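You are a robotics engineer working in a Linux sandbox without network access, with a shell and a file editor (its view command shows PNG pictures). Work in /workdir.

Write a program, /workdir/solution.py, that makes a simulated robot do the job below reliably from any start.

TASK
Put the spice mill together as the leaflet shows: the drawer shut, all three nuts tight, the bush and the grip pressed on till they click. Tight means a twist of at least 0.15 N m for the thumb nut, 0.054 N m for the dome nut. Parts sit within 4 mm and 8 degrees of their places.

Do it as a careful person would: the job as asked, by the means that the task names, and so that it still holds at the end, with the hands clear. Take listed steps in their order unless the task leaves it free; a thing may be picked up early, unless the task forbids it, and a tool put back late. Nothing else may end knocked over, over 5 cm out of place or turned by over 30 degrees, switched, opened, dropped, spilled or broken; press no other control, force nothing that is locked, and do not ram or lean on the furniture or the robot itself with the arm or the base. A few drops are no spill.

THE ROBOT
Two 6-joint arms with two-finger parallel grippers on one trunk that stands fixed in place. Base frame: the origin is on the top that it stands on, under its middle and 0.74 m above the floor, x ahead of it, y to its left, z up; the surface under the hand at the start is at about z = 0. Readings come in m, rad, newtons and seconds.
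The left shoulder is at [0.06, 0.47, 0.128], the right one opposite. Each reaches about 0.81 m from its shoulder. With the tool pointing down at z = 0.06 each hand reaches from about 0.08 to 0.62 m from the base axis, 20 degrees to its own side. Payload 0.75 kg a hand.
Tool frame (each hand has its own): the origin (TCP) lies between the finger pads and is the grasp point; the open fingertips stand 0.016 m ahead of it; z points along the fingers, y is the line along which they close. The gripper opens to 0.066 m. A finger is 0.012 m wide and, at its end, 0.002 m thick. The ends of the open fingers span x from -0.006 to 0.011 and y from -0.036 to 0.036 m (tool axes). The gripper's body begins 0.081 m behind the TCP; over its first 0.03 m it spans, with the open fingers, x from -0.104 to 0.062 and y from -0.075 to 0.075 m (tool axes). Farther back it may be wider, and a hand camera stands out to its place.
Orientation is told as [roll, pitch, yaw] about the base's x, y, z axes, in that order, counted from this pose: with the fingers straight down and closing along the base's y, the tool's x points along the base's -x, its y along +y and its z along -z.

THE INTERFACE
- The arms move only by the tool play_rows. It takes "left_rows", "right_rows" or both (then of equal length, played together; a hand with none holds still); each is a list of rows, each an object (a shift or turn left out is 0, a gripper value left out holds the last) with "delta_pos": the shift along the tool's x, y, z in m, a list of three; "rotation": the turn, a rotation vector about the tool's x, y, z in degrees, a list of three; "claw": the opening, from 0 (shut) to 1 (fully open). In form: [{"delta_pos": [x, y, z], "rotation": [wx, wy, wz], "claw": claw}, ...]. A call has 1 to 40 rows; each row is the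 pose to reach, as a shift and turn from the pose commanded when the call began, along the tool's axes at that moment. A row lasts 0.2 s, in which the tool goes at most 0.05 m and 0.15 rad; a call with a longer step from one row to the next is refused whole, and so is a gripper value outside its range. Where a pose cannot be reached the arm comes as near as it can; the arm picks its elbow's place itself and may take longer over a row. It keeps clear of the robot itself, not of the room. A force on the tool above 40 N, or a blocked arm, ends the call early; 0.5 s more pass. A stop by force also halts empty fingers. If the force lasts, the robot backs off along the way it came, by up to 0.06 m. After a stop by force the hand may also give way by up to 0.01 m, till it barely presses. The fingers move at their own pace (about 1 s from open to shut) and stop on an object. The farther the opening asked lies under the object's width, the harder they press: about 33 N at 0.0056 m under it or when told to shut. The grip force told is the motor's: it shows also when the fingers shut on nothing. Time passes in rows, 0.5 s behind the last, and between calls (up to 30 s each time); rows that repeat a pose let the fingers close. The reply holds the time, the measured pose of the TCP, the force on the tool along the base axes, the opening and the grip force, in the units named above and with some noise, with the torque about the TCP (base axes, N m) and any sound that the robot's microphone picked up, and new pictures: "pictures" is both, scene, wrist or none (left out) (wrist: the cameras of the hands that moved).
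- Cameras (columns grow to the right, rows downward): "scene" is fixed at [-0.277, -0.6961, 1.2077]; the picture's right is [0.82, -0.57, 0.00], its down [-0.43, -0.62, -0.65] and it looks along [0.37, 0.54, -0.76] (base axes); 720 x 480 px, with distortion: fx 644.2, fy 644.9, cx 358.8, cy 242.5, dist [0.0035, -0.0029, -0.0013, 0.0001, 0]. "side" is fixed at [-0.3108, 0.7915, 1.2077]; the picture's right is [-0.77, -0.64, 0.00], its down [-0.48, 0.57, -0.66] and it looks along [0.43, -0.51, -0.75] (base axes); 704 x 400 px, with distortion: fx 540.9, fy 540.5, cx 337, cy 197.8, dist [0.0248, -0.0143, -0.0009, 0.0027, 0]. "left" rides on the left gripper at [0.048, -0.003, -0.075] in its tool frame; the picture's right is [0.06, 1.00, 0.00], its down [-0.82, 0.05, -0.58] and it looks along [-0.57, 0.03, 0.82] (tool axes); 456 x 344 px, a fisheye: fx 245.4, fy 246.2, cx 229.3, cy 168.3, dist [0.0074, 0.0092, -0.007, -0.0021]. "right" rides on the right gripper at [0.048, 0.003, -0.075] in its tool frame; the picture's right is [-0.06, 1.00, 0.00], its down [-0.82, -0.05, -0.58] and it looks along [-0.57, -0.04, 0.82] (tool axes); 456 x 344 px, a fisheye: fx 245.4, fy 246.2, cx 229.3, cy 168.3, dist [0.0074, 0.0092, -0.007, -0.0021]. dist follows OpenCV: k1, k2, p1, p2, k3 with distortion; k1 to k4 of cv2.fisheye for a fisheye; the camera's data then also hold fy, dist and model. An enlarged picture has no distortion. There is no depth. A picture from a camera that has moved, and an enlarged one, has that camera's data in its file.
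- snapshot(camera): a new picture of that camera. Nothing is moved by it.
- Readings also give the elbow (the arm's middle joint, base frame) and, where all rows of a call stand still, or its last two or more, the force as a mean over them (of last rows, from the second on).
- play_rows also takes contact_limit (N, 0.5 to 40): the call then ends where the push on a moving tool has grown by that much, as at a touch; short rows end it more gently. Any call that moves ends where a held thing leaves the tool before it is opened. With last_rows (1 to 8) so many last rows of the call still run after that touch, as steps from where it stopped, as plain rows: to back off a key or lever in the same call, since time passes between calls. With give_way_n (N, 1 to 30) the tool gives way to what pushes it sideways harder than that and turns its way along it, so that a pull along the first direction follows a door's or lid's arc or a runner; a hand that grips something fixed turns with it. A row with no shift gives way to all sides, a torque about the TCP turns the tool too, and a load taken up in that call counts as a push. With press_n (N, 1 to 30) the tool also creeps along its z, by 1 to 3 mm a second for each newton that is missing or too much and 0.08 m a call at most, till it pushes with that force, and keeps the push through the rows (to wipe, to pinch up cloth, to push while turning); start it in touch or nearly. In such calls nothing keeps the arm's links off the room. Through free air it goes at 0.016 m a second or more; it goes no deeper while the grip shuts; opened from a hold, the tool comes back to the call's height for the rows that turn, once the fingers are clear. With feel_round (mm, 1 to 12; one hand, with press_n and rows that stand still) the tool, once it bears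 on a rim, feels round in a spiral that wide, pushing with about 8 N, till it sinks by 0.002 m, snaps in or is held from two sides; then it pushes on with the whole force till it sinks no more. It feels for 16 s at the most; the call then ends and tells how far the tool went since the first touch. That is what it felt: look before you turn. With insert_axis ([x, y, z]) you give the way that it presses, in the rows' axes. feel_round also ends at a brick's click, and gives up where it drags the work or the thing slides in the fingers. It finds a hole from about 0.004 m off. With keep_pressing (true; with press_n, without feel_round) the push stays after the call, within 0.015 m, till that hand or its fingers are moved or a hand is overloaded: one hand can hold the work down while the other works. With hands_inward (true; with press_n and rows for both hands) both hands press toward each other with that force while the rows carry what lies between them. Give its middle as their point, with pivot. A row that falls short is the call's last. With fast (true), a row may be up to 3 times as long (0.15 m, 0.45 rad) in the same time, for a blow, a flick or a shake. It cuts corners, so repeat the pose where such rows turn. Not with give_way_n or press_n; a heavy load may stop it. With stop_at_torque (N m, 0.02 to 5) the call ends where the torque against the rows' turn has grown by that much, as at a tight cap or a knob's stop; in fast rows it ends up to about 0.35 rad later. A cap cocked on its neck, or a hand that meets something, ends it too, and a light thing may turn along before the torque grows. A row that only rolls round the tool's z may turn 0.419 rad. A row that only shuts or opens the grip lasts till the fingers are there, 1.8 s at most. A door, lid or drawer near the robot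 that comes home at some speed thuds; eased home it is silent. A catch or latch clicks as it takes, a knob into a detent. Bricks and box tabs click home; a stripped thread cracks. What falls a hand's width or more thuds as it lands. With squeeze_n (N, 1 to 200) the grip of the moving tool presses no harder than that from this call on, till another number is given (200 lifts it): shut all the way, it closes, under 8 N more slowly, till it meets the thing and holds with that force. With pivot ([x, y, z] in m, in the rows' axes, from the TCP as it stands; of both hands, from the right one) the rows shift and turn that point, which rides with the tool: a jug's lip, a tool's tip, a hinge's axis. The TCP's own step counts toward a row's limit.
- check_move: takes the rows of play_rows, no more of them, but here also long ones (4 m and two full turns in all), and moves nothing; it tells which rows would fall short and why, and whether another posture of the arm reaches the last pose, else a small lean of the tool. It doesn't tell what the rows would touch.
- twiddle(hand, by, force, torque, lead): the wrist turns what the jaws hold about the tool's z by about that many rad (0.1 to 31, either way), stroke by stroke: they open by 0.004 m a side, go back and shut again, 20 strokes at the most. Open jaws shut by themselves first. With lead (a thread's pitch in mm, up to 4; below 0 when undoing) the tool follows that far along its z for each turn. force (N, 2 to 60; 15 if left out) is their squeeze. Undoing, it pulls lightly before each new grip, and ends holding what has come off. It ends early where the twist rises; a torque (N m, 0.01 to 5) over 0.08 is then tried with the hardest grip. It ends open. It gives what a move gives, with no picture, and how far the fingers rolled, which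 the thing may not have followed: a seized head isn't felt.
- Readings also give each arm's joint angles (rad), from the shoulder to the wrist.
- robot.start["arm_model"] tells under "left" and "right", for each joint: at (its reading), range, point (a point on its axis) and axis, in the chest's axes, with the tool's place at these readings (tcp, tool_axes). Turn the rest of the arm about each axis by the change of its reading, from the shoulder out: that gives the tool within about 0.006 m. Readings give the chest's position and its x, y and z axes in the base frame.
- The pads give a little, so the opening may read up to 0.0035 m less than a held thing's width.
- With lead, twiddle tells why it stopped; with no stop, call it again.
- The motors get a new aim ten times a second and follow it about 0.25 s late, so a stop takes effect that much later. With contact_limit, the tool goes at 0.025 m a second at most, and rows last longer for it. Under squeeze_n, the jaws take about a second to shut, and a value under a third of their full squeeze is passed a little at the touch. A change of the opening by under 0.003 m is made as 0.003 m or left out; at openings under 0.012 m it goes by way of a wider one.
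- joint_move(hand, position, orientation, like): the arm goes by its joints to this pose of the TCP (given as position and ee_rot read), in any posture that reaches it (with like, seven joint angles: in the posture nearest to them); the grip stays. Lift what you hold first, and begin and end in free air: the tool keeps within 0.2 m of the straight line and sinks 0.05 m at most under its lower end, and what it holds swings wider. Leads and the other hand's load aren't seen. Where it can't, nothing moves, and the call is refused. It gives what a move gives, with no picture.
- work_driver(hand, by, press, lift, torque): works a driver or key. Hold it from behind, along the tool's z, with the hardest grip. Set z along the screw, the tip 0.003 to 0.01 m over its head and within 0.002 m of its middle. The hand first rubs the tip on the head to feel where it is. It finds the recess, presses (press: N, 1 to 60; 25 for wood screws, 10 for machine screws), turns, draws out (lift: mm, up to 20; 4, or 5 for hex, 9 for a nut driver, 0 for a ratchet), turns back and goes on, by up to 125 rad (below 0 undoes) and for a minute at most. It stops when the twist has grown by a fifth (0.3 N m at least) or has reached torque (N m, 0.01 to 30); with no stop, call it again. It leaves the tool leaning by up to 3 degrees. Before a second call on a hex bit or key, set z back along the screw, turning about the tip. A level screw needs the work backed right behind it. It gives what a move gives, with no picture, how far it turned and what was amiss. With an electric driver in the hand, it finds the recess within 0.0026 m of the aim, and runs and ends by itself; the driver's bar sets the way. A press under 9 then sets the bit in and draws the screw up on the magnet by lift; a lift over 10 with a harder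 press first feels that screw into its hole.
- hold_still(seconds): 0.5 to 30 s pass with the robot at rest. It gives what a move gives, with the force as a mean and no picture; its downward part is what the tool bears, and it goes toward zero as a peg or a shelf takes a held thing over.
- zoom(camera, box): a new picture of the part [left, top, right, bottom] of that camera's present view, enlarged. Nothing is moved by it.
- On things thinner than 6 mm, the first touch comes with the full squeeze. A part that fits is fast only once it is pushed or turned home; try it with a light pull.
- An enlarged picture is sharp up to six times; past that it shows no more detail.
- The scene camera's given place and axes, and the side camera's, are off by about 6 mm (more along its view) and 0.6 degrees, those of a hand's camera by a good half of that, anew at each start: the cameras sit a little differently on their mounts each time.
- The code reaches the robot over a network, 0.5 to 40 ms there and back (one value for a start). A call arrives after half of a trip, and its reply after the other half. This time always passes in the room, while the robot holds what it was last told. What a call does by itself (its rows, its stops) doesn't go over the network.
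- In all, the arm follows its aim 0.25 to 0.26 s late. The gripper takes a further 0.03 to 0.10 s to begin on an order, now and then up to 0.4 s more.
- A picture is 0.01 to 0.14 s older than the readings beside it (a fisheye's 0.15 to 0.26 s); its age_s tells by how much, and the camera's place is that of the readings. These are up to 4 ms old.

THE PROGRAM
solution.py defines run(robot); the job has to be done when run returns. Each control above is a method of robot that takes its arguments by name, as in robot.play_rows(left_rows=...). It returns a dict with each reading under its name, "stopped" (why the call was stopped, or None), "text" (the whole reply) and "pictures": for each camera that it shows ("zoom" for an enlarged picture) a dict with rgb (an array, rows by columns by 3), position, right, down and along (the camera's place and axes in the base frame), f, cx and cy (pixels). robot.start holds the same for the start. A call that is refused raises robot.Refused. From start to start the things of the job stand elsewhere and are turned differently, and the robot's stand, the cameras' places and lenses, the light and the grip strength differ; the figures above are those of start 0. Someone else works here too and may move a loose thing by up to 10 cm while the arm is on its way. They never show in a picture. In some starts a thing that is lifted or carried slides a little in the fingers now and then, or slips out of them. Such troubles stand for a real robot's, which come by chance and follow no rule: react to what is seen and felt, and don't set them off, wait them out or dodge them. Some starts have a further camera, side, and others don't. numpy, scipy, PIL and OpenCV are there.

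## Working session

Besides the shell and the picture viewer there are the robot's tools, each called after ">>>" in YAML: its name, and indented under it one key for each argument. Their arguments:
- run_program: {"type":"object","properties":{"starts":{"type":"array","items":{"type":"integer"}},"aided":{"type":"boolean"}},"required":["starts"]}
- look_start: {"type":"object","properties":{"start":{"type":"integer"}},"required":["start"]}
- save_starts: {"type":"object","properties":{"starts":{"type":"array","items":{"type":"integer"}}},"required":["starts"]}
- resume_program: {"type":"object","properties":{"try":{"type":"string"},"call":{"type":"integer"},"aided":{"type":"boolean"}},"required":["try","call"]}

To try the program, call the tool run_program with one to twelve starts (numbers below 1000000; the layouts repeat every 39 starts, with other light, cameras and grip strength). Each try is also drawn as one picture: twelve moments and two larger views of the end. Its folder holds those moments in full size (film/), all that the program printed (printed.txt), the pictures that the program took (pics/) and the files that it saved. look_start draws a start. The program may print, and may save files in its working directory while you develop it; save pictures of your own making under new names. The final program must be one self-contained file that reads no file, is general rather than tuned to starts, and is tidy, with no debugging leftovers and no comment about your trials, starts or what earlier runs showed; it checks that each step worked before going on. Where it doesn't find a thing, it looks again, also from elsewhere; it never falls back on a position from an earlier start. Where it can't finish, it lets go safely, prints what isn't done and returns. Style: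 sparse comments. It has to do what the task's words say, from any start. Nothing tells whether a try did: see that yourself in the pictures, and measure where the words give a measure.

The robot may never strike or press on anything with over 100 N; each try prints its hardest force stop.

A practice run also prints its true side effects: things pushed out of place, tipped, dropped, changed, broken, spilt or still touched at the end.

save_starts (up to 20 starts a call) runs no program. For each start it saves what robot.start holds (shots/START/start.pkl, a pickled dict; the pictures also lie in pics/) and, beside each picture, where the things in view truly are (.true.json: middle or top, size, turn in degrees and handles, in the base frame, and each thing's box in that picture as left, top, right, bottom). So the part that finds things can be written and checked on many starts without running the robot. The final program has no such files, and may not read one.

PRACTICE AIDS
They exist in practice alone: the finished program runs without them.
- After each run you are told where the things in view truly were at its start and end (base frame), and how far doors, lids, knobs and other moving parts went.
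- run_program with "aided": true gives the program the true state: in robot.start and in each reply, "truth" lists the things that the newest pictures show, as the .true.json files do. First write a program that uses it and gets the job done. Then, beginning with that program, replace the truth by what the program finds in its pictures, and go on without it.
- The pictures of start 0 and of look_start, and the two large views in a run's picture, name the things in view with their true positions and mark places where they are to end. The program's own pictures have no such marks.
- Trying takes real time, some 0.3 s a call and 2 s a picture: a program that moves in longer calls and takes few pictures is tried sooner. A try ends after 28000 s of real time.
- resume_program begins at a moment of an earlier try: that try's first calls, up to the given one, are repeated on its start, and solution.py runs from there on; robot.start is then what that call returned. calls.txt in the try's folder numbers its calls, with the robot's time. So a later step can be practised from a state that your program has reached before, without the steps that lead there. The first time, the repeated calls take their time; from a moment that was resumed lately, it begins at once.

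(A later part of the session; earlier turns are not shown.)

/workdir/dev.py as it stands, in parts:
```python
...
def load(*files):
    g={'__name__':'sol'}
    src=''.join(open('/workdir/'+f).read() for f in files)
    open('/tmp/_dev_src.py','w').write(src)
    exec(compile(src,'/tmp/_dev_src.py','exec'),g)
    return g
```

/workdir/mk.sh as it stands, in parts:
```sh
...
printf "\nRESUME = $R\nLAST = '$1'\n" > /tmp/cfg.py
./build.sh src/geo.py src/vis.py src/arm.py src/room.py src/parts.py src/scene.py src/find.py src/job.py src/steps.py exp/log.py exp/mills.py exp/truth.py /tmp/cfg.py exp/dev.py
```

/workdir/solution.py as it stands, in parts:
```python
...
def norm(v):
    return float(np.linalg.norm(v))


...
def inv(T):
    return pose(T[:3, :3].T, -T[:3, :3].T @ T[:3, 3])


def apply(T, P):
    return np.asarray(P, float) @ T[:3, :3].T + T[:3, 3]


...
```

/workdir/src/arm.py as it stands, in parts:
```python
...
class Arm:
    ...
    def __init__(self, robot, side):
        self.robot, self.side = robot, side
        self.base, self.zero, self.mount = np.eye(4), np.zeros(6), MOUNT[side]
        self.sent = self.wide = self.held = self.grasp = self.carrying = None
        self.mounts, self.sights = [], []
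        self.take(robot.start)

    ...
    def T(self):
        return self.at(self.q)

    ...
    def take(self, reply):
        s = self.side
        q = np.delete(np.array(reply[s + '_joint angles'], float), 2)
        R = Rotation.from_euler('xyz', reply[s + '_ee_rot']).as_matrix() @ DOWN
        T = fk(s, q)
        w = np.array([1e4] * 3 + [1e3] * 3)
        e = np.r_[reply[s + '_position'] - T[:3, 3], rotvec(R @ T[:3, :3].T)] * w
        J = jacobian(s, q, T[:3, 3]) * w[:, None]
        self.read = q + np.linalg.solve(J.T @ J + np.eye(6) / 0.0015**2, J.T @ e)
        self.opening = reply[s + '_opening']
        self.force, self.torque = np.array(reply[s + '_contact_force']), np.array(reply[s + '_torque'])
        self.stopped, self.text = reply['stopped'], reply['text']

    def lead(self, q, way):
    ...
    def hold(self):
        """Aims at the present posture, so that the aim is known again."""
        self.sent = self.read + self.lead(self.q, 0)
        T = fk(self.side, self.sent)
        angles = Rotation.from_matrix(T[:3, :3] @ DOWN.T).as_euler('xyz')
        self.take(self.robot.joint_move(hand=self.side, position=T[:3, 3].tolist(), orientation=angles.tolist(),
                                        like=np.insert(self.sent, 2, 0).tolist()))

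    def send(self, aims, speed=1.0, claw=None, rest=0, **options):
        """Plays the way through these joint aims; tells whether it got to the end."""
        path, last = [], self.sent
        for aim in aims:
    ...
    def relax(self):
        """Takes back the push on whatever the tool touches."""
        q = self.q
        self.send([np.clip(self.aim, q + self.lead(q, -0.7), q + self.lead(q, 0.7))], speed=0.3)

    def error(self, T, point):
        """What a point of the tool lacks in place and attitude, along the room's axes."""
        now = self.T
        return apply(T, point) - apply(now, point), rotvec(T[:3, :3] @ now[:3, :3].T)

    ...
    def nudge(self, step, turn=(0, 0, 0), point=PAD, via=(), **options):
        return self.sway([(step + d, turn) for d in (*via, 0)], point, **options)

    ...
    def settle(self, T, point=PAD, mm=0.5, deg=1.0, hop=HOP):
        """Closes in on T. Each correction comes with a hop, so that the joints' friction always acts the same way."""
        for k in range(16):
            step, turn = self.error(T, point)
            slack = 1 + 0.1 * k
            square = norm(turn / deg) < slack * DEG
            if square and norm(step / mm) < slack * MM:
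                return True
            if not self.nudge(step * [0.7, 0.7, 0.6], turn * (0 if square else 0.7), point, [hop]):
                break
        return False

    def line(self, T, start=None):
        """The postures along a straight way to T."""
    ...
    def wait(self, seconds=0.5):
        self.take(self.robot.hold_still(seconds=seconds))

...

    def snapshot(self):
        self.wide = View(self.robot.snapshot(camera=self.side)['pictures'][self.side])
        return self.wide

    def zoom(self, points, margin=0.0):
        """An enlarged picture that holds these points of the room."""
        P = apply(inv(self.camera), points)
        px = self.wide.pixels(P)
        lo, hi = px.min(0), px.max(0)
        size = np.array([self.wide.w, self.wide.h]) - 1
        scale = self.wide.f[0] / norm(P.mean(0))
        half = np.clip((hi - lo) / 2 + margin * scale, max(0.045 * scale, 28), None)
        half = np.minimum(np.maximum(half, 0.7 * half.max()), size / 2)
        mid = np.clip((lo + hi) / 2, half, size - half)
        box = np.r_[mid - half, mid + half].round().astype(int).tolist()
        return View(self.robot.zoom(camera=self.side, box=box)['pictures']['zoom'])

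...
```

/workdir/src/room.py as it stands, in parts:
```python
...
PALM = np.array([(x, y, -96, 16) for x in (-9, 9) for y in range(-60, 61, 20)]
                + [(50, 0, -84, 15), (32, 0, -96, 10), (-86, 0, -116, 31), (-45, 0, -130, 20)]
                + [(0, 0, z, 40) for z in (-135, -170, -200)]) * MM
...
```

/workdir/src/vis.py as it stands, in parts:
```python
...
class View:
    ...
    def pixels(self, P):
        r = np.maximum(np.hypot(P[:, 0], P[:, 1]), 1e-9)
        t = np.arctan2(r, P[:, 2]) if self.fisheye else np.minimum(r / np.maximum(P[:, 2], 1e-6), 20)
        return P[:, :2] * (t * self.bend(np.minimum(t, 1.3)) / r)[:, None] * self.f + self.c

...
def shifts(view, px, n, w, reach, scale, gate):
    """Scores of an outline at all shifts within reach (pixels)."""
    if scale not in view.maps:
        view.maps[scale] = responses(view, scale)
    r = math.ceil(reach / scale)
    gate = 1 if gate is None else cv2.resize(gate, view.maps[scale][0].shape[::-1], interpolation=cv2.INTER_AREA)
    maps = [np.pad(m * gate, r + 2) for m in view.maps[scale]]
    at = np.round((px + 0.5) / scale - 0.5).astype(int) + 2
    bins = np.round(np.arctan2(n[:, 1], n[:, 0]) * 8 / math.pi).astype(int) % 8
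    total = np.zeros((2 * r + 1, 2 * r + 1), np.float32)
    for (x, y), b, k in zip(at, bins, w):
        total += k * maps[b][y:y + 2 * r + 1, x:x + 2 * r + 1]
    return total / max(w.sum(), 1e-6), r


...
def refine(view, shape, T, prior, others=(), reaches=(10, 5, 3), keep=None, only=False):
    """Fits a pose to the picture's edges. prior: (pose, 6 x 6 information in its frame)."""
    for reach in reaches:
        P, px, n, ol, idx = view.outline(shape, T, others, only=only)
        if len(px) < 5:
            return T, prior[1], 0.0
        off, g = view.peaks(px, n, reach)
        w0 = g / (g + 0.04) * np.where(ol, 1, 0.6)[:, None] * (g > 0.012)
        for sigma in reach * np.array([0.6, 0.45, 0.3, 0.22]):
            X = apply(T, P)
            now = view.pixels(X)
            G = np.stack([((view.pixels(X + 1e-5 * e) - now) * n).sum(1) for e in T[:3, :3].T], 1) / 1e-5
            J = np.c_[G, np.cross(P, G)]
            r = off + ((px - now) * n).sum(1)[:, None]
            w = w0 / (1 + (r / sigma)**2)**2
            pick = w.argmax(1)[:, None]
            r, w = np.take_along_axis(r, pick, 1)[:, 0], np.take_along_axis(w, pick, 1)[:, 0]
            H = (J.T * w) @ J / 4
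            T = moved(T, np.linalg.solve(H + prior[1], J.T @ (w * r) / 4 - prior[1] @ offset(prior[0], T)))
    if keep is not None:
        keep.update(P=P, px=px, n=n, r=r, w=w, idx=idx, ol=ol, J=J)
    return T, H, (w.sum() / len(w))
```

```bash
cd /workdir && cp -r src old/src_ctx5a && python3 - <<'E'
import re
def sub(path, old, new, count=1):
    s=open(path).read()
    assert s.count(old)>=1, (path, old)
    if count==1: assert s.count(old)==1, (path, old, s.count(old))
    open(path,'w').write(s.replace(old,new))

# ---- vis
sub('src/vis.py', "    return total / max(w.sum(), 1e-6), r", "    return total / (w.sum() + 3), r")
sub('src/vis.py', "    return T, H, (w.sum() / len(w))", "    return T, H, w.sum() / (len(w) + 6)")

# ---- arm
sub('src/arm.py', "        self.mounts, self.sights = [], []\n", "        self.mounts, self.sights, self.clicks = [], [], 0\n")
sub('src/arm.py', "        self.stopped, self.text = reply['stopped'], reply['text']\n",
"""        self.stopped = reply['stopped'] or ('out of reach' if 'out of reach' in reply['text'] else None)
        heard = ' '.join(line for line in reply['text'].splitlines() if line.startswith('heard'))
        self.clicks += heard.count('snap') - heard.count('pop')
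""")
sub('src/arm.py', """        self.take(self.robot.joint_move(hand=self.side, position=T[:3, 3].tolist(), orientation=angles.tolist(),
                                        like=np.insert(self.sent, 2, 0).tolist()))
""", """        try:
            self.take(self.robot.joint_move(hand=self.side, position=T[:3, 3].tolist(), orientation=angles.tolist(),
                                            like=np.insert(self.sent, 2, 0).tolist()))
        except self.robot.Refused:
            self.sent = self.read
""")
sub('src/arm.py', """            if not self.nudge(step * [0.7, 0.7, 0.6], turn * (0 if square else 0.7), point, [hop]):
                break
        return False
""", """            if norm(self.force) > 17 or not self.nudge(step * [0.7, 0.7, 0.6], turn * (0 if square else 0.7), point, [hop]):
                self.relax()
                break
        return norm(self.error(T, point)[0]) < 0.003
""")
sub('src/arm.py', """    def snapshot(self):
""", """    def snapshot(self):
        self.wait()
""")
sub('src/arm.py', """        P = apply(inv(self.camera), points)
        px = self.wide.pixels(P)
""", """        self.wait()
        P = apply(inv(self.camera), points)
        px = self.wide.pixels(P)
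""")
sub('src/room.py', "(-86, 0, -116, 31)", "(-86, 0, -116, 35)")
E
grep -n "arm.camera" src/*.py | grep -v "^src/arm" | cut -c1-190; grep -n "'text'" runs/029_start35/solution.py | head -3; python3 - <<'E'
import pickle
L=pickle.load(open('/workdir/runs/029_start35/log.pkl','rb'))
print([e['text'] for e in L if e['tag']=='call' and e['n']==767][0])
s=pickle.load(open('/workdir/shots/35/start.pkl','rb')); print(s.keys()); print(repr(s['text'][:200]))
E
```

```text
src/find.py:153:                sides.append(view.sample(white, view.pixels(apply(inv(arm.camera), P.reshape(-1, 3))).reshape(len(P), -1, 2)))
src/find.py:164:        return Study(arm.zoom(points, margin), arm.camera, self.bodies(arm, np.mean(points, 0), skip))
src/find.py:178:        eye, shape = arm.camera[:3, 3], (view.h, view.w)
src/find.py:179:        rays = view.rays(np.indices(shape)[::-1].reshape(2, -1).T) @ arm.camera[:3, :3].T
src/find.py:182:        shown[shown] = self.in_sight(arm, arm.camera, P[shown])
src/find.py:199:        eye, shape = arm.camera[:3, 3], (view.h, view.w)
src/find.py:216:        px = view.pixels(apply(inv(arm.camera), self.cells))
src/find.py:274:        kind, C = part.kind, inv(arm.camera)
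src/find.py:277:        score, T, _ = study.judge(kind, pose(part.T[:3, :3], (arm.camera @ near)[:3, 3]))
src/job.py:177:        part, C = arm.held, inv(arm.camera)
src/job.py:265:        seen = fit(arm.zoom([top], 0.03), part.kind.shape, inv(arm.camera) @ part.T, self.bodies(arm, top, part),
src/job.py:267:        say('  top', (apply(arm.camera @ seen, part.kind.middle) - part.middle) * 1000)
src/job.py:268:        T = shift(*(apply(arm.camera @ seen, part.kind.middle) - part.middle)[:2]) @ T
src/scene.py:71:        C = inv(arm.camera)
src/scene.py:99:        px = arm.wide.pixels(apply(inv(arm.camera), P))
src/scene.py:119:                T, _, score = seek_frame(arm.zoom([spot + HEART], 0.15), inv(arm.camera) @ shift(*spot), [arm.hand()])
src/scene.py:121:                    W = arm.camera @ T
src/scene.py:137:            T, H, score = seek_frame(view, inv(arm.camera), [arm.hand()])
src/scene.py:172:        T0 = inv(arm.camera)
src/scene.py:175:        return arm.camera @ T if score > 0.27 else np.eye(4)
src/scene.py:179:        C, others = inv(arm.camera), self.bodies(arm, HEART, spindle)
src/scene.py:187:            spindle.T = arm.camera @ T
src/steps.py:92:        front, C = [DRAWER.shape[0], DRAWER.shape[3]], inv(arm.camera)
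src/steps.py:96:        say('  drawer', score, six(offset(drawer.T, arm.camera @ T)), ((arm.camera @ T)[0, 3] - SHUT[0, 3]) * 1000)
src/steps.py:97:        return (arm.camera @ T)[0, 3] - SHUT[0, 3]
src/steps.py:211:        self.square = self.square + flats(view, inv(arm.camera) @ shift(*apply(spindle.T, (0, 0, 0.127))))
src/steps.py:281:        C, others = inv(arm.camera), self.bodies(arm, HEART, crank)
src/steps.py:284:        say('  pin', score, six(offset(crank.T, arm.camera @ T)))
src/steps.py:285:        crank.T = arm.camera @ T
495:        self.stopped, self.text = reply['stopped'], reply['text']
2057:            for line in out['text'].split('\n'):
2059:            LOG.append(dict(tag='call', n=self.n, name=name, text=out['text'], args={a: b for a, b in k.items() if 'rows' not in a}))
t: 1086.0
left_position: [0.2284, 0.0628, 0.2182]
left_ee_rot: [0.023, 0.007, -1.164]
left_contact_force: [1.2, -5.6, 16.4]
left_torque: [0.11, 0.06, 0.02]
left_opening: 0.0
left_gripper_force: 0.1
left_joint angles: [1.189, 0.29, 0.0, 1.216, -0.023, 1.644, 0.021]
left_elbow: [0.1131, 0.338, 0.399]
right_position: [0.2535, -0.4594, 0.2683]
right_ee_rot: [0.038, 0.04, 0.044]
right_contact_force: [1.2, 0.6, 0.9]
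right_torque: [0.03, -0.06, 0.01]
right_opening: 0.0356
right_gripper_force: 0.1
right_joint angles: [0.017, -0.51, 0.0, 1.916, 0.037, 1.777, -0.021]
right_elbow: [-0.034, -0.4721, 0.4191]
left joints allow a turn about the tool's z of: [2.967, -2.967]
chest position: [-0.0001, 0.0001, 0.1278]
chest axes: [[1.0, 0.0, 0.0001], [0.0, 1.0, 0.0001], [-0.0001, -0.0001, 1.0]]
heard: pop, snap
stops so far: 1, the hardest at 40 N
dict_keys(['stopped', 'text', 't', 'left_position', 'left_ee_rot', 'left_contact_force', 'left_torque', 'left_opening', 'left_gripper_force', 'left_joint angles', 'left_elbow', 'right_position', 'right_ee_rot', 'right_contact_force', 'right_torque', 'right_opening', 'right_gripper_force', 'right_joint angles', 'right_elbow', 'chest position', 'chest axes', 'pictures', 'arm_model'])
't: 0.0\nleft_position: [0.3293, 0.2582, 0.28]\nleft_ee_rot: [0.009, 0.01, -0.002]\nleft_contact_force: [0.7, 1.0, 0.7]\nleft_torque: [0.02, -0.01, -0.01]\nleft_opening: 0.0659\nleft_gripper_force: 0.1\nleft_'
```

```bash
cd /workdir; wc -l src/*.py exp/*.py; cat mk.sh; cat src/geo.py src/vis.py
```

```text
   309 src/arm.py
   285 src/find.py
   103 src/geo.py
   339 src/job.py
   116 src/parts.py
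   137 src/room.py
   188 src/scene.py
   310 src/steps.py
   261 src/vis.py
    88 exp/dev.py
     9 exp/e1.py
    20 exp/e10.py
    32 exp/e11.py
    26 exp/e2.py
    33 exp/e3.py
    36 exp/e4.py
    31 exp/e5.py
    37 exp/e6.py
    32 exp/e7.py
    23 exp/e8.py
    26 exp/e9.py
    89 exp/log.py
     2 exp/mills.py
     4 exp/things.py
    21 exp/truth.py
  2557 total
#!/bin/bash
# mk.sh [last step] [run dir] [step to resume]
cd /workdir
if [ -n "$2" ]; then R="('/workdir/runs/$2/ck_$3.pkl', '${4:-$3}')"; python3 -c "import pickle;print('call',pickle.load(open('/workdir/runs/$2/ck_$3.pkl','rb'))[0])"; else R=None; fi
printf "\nRESUME = $R\nLAST = '$1'\n" > /tmp/cfg.py
./build.sh src/geo.py src/vis.py src/arm.py src/room.py src/parts.py src/scene.py src/find.py src/job.py src/steps.py exp/log.py exp/mills.py exp/truth.py /tmp/cfg.py exp/dev.py
"""Assembles the spice mill with two arms, guided by the hand cameras."""
import collections
import contextlib
import itertools
import math

import cv2
import numpy as np
from scipy.spatial import ConvexHull
from scipy.spatial.transform import Rotation

MM = 0.001
DEG = math.pi / 180
EX, EY, EZ = np.eye(3)
DOWN = np.diag([-1.0, 1.0, -1.0])


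class Trouble(Exception):
    pass


# ---------------------------------------------------------------- geometry

def first(row):
    return row[0]


def norm(v):
    return float(np.linalg.norm(v))


def unit(v):
    return np.asarray(v, float) / norm(v)


def rot(v):
    return cv2.Rodrigues(np.asarray(v, float).reshape(3, 1))[0]


def rotvec(R):
    v = np.array([R[2, 1] - R[1, 2], R[0, 2] - R[2, 0], R[1, 0] - R[0, 1]]) / 2
    s, c = norm(v), (R[0, 0] + R[1, 1] + R[2, 2] - 1) / 2
    if c < -0.9:
        return Rotation.from_matrix(R).as_rotvec()
    return v * math.atan2(s, c) / s if s > 1e-12 else v


def ry(a):
    c, s = math.cos(a), math.sin(a)
    return np.array([[c, 0, s], [0, 1, 0], [-s, 0, c]])


def rz(a):
    c, s = math.cos(a), math.sin(a)
    return np.array([[c, -s, 0], [s, c, 0], [0, 0, 1]])


def pose(R=None, p=(0, 0, 0)):
    T = np.eye(4)
    if R is not None:
        T[:3, :3] = R
    T[:3, 3] = p
    return T


def shift(x=0.0, y=0.0, z=0.0):
    return pose(None, (x, y, z))


def inv(T):
    return pose(T[:3, :3].T, -T[:3, :3].T @ T[:3, 3])


def apply(T, P):
    return np.asarray(P, float) @ T[:3, :3].T + T[:3, 3]


def moved(T, d):
    return T @ pose(rot(d[3:]), d[:3])


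def offset(A, B):
    D = inv(A) @ B
    return np.concatenate([D[:3, 3], rotvec(D[:3, :3])])


def wrap(a, period=2 * math.pi):
    return (a + period / 2) % period - period / 2


def bearing(v):
    return math.atan2(v[1], v[0])


def info(mm, deg, R=np.eye(3)):
    """Information of a pose known to within mm and deg along the axes in which R is its attitude."""
    A = np.kron(np.eye(2), R)
    return A.T @ np.diag(1 / np.r_[np.ones(3) * mm * MM, np.ones(3) * deg * DEG]**2) @ A


def attitude(heading, lean=0.0, roll=0.0):
    """A tool pointing down, its tip swung by lean toward the heading."""
    return rz(heading) @ ry(-lean) @ DOWN @ rz(roll)



# ---------------------------------------------------------------- shapes

class Lathe:
    """A turned solid: (r, z) corners in mm, counter-clockwise round its section."""

    def __init__(self, profile, at=(0, 0, 0), R=None, soft=()):
        self.pr = np.array(profile, float) / 1000
        self.T = pose(R, np.array(at) / 1000)
        self.soft = soft
        a, b = self.pr, np.roll(self.pr, -1, 0)
        keep = (a[:, 0] > 0) | (b[:, 0] > 0)
        self.a, self.b = a[keep], b[keep]

    def hits(self, P, D):
        o, d = (P - self.T[:3, 3]) @ self.T[:3, :3], D @ self.T[:3, :3]
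        dz = np.where(np.abs(d[:, 2]) < 1e-9, 1e-9, d[:, 2])
        best = np.full(len(P), np.inf)
        dd, od, oo = (d[:, :2]**2).sum(1), (o[:, :2] * d[:, :2]).sum(1), (o[:, :2]**2).sum(1)
        for (r0, z0), (r1, z1) in zip(self.a, self.b):
            if abs(z1 - z0) < 1e-6:
                t = (z0 - o[:, 2]) / dz
                rr = oo + 2 * od * t + dd * t * t
                best = np.where((t > 0) & (t < best) & (rr >= min(r0, r1)**2) & (rr <= max(r0, r1)**2), t, best)
                continue
            k = (r1 - r0) / (z1 - z0)
            u, v = r0 + k * (o[:, 2] - z0), k * dz
            A, B, C = dd - v * v, od - u * v, oo - u * u
            A = np.where(np.abs(A) < 1e-12, 1e-12, A)
            disc = B * B - A * C
            root = np.sqrt(np.maximum(disc, 0))
            for t in ((-B - root) / A, (-B + root) / A):
                z = o[:, 2] + t * dz
                best = np.where((disc > 0) & (t > 0) & (t < best) & (z >= min(z0, z1)) & (z <= max(z0, z1)), t, best)
        return best

    def edges(self, eye, step):
        e = (eye - self.T[:3, 3]) @ self.T[:3, :3]
        out, n = [], len(self.pr)
        for i, (r, z) in enumerate(self.pr):
            (rp, zp), (rn, zn) = self.pr[i - 1], self.pr[(i + 1) % n]
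            n0, n1 = unit([z - zp, rp - r]), unit([zn - z, r - rn])
            if r > 0:
                m = max(12, int(2 * math.pi * r / step))
                a = (np.arange(m) + 0.5) * 2 * math.pi / m
                c, s, one = np.cos(a), np.sin(a), np.ones(m)
                P, N = np.c_[r * c, r * s, z * one], unit(n0 + n1)
                v = e - P
                rad = v[:, 0] * c + v[:, 1] * s
                outline = (rad * n0[0] + v[:, 2] * n0[1]) * (rad * n1[0] + v[:, 2] * n1[1]) < 0
                rows = np.c_[P, -s, c, 0 * one, N[0] * c, N[0] * s, N[1] * one, outline]
                out.append(rows[outline] if i in self.soft else rows)
            length = math.hypot(rn - r, zn - z)
            if zn > z + 1e-6 and max(r, rn) > 0:
                cos = -(n1[1] * (e[2] - z) - n1[0] * r) / (n1[0] * max(math.hypot(e[0], e[1]), 1e-9))
                if abs(cos) < 1:
                    m = max(1, round(length / step))
                    t = (np.arange(m) + 0.5) / m
                    for a in math.atan2(e[1], e[0]) + np.array([1, -1]) * math.acos(cos):
                        c, s = math.cos(a), math.sin(a)
                        rr = r + (rn - r) * t
                        rest = [(rn - r) * c / length, (rn - r) * s / length, (zn - z) / length, n1[0] * c, n1[0] * s, n1[1], 1]
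                        out.append(np.c_[rr * c, rr * s, z + (zn - z) * t, np.tile(rest, (m, 1))])
        E = np.vstack(out)
        R = self.T[:3, :3].T
        return np.c_[apply(self.T, E[:, :3]), E[:, 3:6] @ R, E[:, 6:9] @ R, E[:, 9]]


class Hull:
    """The convex hull of some corners, in mm."""

    def __init__(self, corners):
        self.V = np.array(corners, float) / 1000
        h = ConvexHull(self.V)
        self.planes = np.unique(h.equations.round(7), axis=0)
        self.lines = []
        for i, (face, others) in enumerate(zip(h.simplices, h.neighbors)):
            for k, j in enumerate(others):
                if j > i and h.equations[i, :3] @ h.equations[j, :3] < 0.99:
                    a, b = self.V[np.delete(face, k)]
                    self.lines.append((a, b, h.equations[i, :3], h.equations[j, :3]))

    def hits(self, P, D):
        den = D @ self.planes[:, :3].T
        den = np.where(np.abs(den) < 1e-12, 1e-12, den)
        t = -(P @ self.planes[:, :3].T + self.planes[:, 3]) / den
        t0, t1 = np.where(den < 0, t, -np.inf).max(1), np.where(den > 0, t, np.inf).min(1)
        return np.where((t0 < t1) & (t1 > 0), np.maximum(t0, 0), np.inf)

    def edges(self, eye, step):
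        out = [np.zeros((0, 10))]
        for a, b, n0, n1 in self.lines:
            f0, f1 = n0 @ (eye - a) > 0, n1 @ (eye - a) > 0
            if f0 or f1:
                m = max(1, round(np.linalg.norm(b - a) / step))
                t = (np.arange(m)[:, None] + 0.5) / m
                out.append(np.c_[a + (b - a) * t, np.tile([*unit(b - a), *unit(n0 + n1), f0 != f1], (m, 1))])
        return np.vstack(out)


def box(xs, ys, zs):
    return Hull([(x, y, z) for x in xs for y in ys for z in zs])


def tube(r_in, r_out, z0, z1, at=(0, 0, 0)):
    return Lathe([(r_in, z0), (r_out, z0), (r_out, z1), (r_in, z1)], at)


def first_hit(bodies, P, D):
    best = np.full(len(P), np.inf)
    for shape, T in bodies:
        o, d = (P - T[:3, 3]) @ T[:3, :3], D @ T[:3, :3]
        for solid in shape:
            best = np.minimum(best, solid.hits(o, d))
    return best


# ---------------------------------------------------------------- pictures

class View:
    """A picture; points and poses handed to it are in its camera's frame."""

    def __init__(self, pic):
        self.rgb = pic['rgb']
        self.h, self.w = self.rgb.shape[:2]
        self.f = np.array([pic['f'], pic.get('fy', pic['f'])])
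        self.c = np.array([pic['cx'], pic['cy']])
        self.fisheye = pic.get('model') == 'fisheye'
        self.k = pic.get('dist', [0] * 5)
        U, _, V = np.linalg.svd(np.array([pic['right'], pic['down'], pic['along']]).T)
        self.told = pose(U @ V, pic['position'])
        self.maps = {}
        self.smooth = cv2.GaussianBlur(self.rgb.astype(np.float32), (0, 0), 0.7)
        self.log = np.log(self.smooth + 20)

    def bend(self, t):
        k, u = self.k, t * t
        return 1 + u * (k[0] + u * (k[1] + (u * (k[2] + u * k[3]) if self.fisheye else 0)))

    def pixels(self, P):
        r = np.maximum(np.hypot(P[:, 0], P[:, 1]), 1e-9)
        t = np.arctan2(r, P[:, 2]) if self.fisheye else np.minimum(r / np.maximum(P[:, 2], 1e-6), 20)
        return P[:, :2] * (t * self.bend(np.minimum(t, 1.3)) / r)[:, None] * self.f + self.c

    def rays(self, px):
        u = (px - self.c) / self.f
        r = t = np.maximum(np.hypot(u[:, 0], u[:, 1]), 1e-9)
        for _ in range(4):
            t = r / self.bend(np.minimum(t, 1.3))
        t = t if self.fisheye else np.arctan(t)
        return np.c_[u * (np.sin(t) / r)[:, None], np.cos(t)]

    def inside(self, px, margin=3):
        ok = (px[:, 0] > margin) & (px[:, 1] > margin) & (px[:, 0] < self.w - 1 - margin) & (px[:, 1] < self.h - 1 - margin)
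        return ok & (np.linalg.norm(px - self.c, axis=1) < 250) if self.fisheye else ok

    def sample(self, image, px):
        n = px.size // 2
        sheet = np.resize(px.astype(np.float32), (n // 256 + 1, 256, 2))
        values = cv2.remap(image, sheet, None, cv2.INTER_LINEAR, borderMode=cv2.BORDER_REPLICATE)
        return values.reshape(-1, *image.shape[2:])[:n].reshape(px.shape[:-1] + image.shape[2:])

    def outline(self, shape, T, others=(), spacing=5, only=False):
        """Visible edge points of a shape: own-frame points, pixels, outward normals, outline flags."""
        eye = inv(T)[:3, 3]
        step = spacing * np.linalg.norm(eye) / self.f[0]
        E = np.vstack([np.c_[e, np.full(len(e), i)] for i, e in enumerate(s.edges(eye, step) for s in shape)])
        P = apply(T, E[:, :3])
        px = self.pixels(P)
        keep = self.inside(px) & (P[:, 2] > 0.005) & ((E[:, 9] > 0) | (not only))
        E, P, px = E[keep], P[keep], px[keep]
        Q = P + E[:, 6:9] @ T[:3, :3].T * 3e-4
        dist = np.linalg.norm(Q, axis=1)
        keep = first_hit([(shape, T), *others], Q, -Q / dist[:, None]) > dist
        tangent = self.pixels(P + E[:, 3:6] @ T[:3, :3].T * 1e-4) - px
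        size = np.linalg.norm(tangent, axis=1)
        keep &= size > 0.2e-4 * self.f[0] / dist
        n = np.c_[tangent[:, 1], -tangent[:, 0]] / np.maximum(size, 1e-12)[:, None]
        n *= np.where(((self.pixels(Q) - px) * n).sum(1) < 0, -1, 1)[:, None]
        return E[keep, :3], px[keep], n[keep], E[keep, 9] > 0, E[keep, 10].astype(int)

    def peaks(self, px, n, reach):
        """Offsets and strengths of the strongest colour steps along each normal."""
        s = np.arange(-reach - 2, reach + 3)
        line = px[:, None] + s[None, :, None] * n[:, None]
        side = np.c_[-n[:, 1], n[:, 0]][:, None]
        prof = sum(self.sample(self.smooth, line + k * side) for k in (-2, -1, 0, 1, 2)) / 5
        g = np.linalg.norm(prof[:, 2:] - prof[:, :-2], axis=2) / 2
        a, b, c = g[:, :-2], g[:, 1:-1], g[:, 2:]
        top = np.where((b >= a) & (b > c), b, 0) / (prof[:, 2:-2].mean(2) + 20)
        off = s[2:-2] + 0.5 * (a - c) / np.minimum(a - 2 * b + c, -1e-9) * (top > 0)
        idx = np.argsort(-top, axis=1)[:, :4]
        return np.take_along_axis(off, idx, 1), np.take_along_axis(top, idx, 1)


def responses(view, scale):
    """For eight edge directions, how clearly the picture shows such an edge near each pixel."""
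    im = cv2.GaussianBlur(cv2.resize(view.log, None, fx=1 / scale, fy=1 / scale, interpolation=cv2.INTER_AREA), (0, 0), 0.6)
    gx, gy = cv2.Sobel(im, -1, 1, 0, scale=0.125), cv2.Sobel(im, -1, 0, 1, scale=0.125)
    xx, xy, yy = (gx * gx).sum(2), (gx * gy).sum(2), (gy * gy).sum(2)
    size = np.sqrt(xx + yy)
    gain = size / (size + 0.06) / (xx + yy + 1e-9)
    maps = []
    for a in np.arange(8) * math.pi / 4:
        m = np.maximum((xx - yy) * math.cos(a) + 2 * xy * math.sin(a), 0) * gain
        m = cv2.GaussianBlur(cv2.dilate(m.astype(np.float32), np.ones((3, 3))), (0, 0), 0.8)
        maps.append(m - 0.7 * cv2.GaussianBlur(m, (0, 0), 6))
    return maps


def shifts(view, px, n, w, reach, scale, gate):
    """Scores of an outline at all shifts within reach (pixels)."""
    if scale not in view.maps:
        view.maps[scale] = responses(view, scale)
    r = math.ceil(reach / scale)
    gate = 1 if gate is None else cv2.resize(gate, view.maps[scale][0].shape[::-1], interpolation=cv2.INTER_AREA)
    maps = [np.pad(m * gate, r + 2) for m in view.maps[scale]]
    at = np.round((px + 0.5) / scale - 0.5).astype(int) + 2
    bins = np.round(np.arctan2(n[:, 1], n[:, 0]) * 8 / math.pi).astype(int) % 8
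    total = np.zeros((2 * r + 1, 2 * r + 1), np.float32)
    for (x, y), b, k in zip(at, bins, w):
        total += k * maps[b][y:y + 2 * r + 1, x:x + 2 * r + 1]
    return total / (w.sum() + 3), r


def coarse(view, shape, T, others, reach, scale=3, gate=None):
    """Shifts a shape across the picture to where its edges show best; the gate weighs the pixels."""
    P, px, n, ol, _ = view.outline(shape, T, others, max(7, 1.5 * scale))
    if len(px) < 5:
        return T, 0.0
    total, r = shifts(view, px, n, np.where(ol, 1, 0.5), reach, scale, gate)
    y, x = np.unravel_index(total.argmax(), total.shape)
    mid = px.mean(0)
    a, b = view.rays(np.array([mid, mid + np.array([x - r, y - r]) * scale]))
    return pose(rot(np.cross(a, b))) @ T, total.max()


def refine(view, shape, T, prior, others=(), reaches=(10, 5, 3), keep=None, only=False):
    """Fits a pose to the picture's edges. prior: (pose, 6 x 6 information in its frame)."""
    for reach in reaches:
        P, px, n, ol, idx = view.outline(shape, T, others, only=only)
        if len(px) < 5:
            return T, prior[1], 0.0
        off, g = view.peaks(px, n, reach)
        w0 = g / (g + 0.04) * np.where(ol, 1, 0.6)[:, None] * (g > 0.012)
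        for sigma in reach * np.array([0.6, 0.45, 0.3, 0.22]):
            X = apply(T, P)
            now = view.pixels(X)
            G = np.stack([((view.pixels(X + 1e-5 * e) - now) * n).sum(1) for e in T[:3, :3].T], 1) / 1e-5
            J = np.c_[G, np.cross(P, G)]
            r = off + ((px - now) * n).sum(1)[:, None]
            w = w0 / (1 + (r / sigma)**2)**2
            pick = w.argmax(1)[:, None]
            r, w = np.take_along_axis(r, pick, 1)[:, 0], np.take_along_axis(w, pick, 1)[:, 0]
            H = (J.T * w) @ J / 4
            T = moved(T, np.linalg.solve(H + prior[1], J.T @ (w * r) / 4 - prior[1] @ offset(prior[0], T)))
    if keep is not None:
        keep.update(P=P, px=px, n=n, r=r, w=w, idx=idx, ol=ol, J=J)
    return T, H, w.sum() / (len(w) + 6)
```

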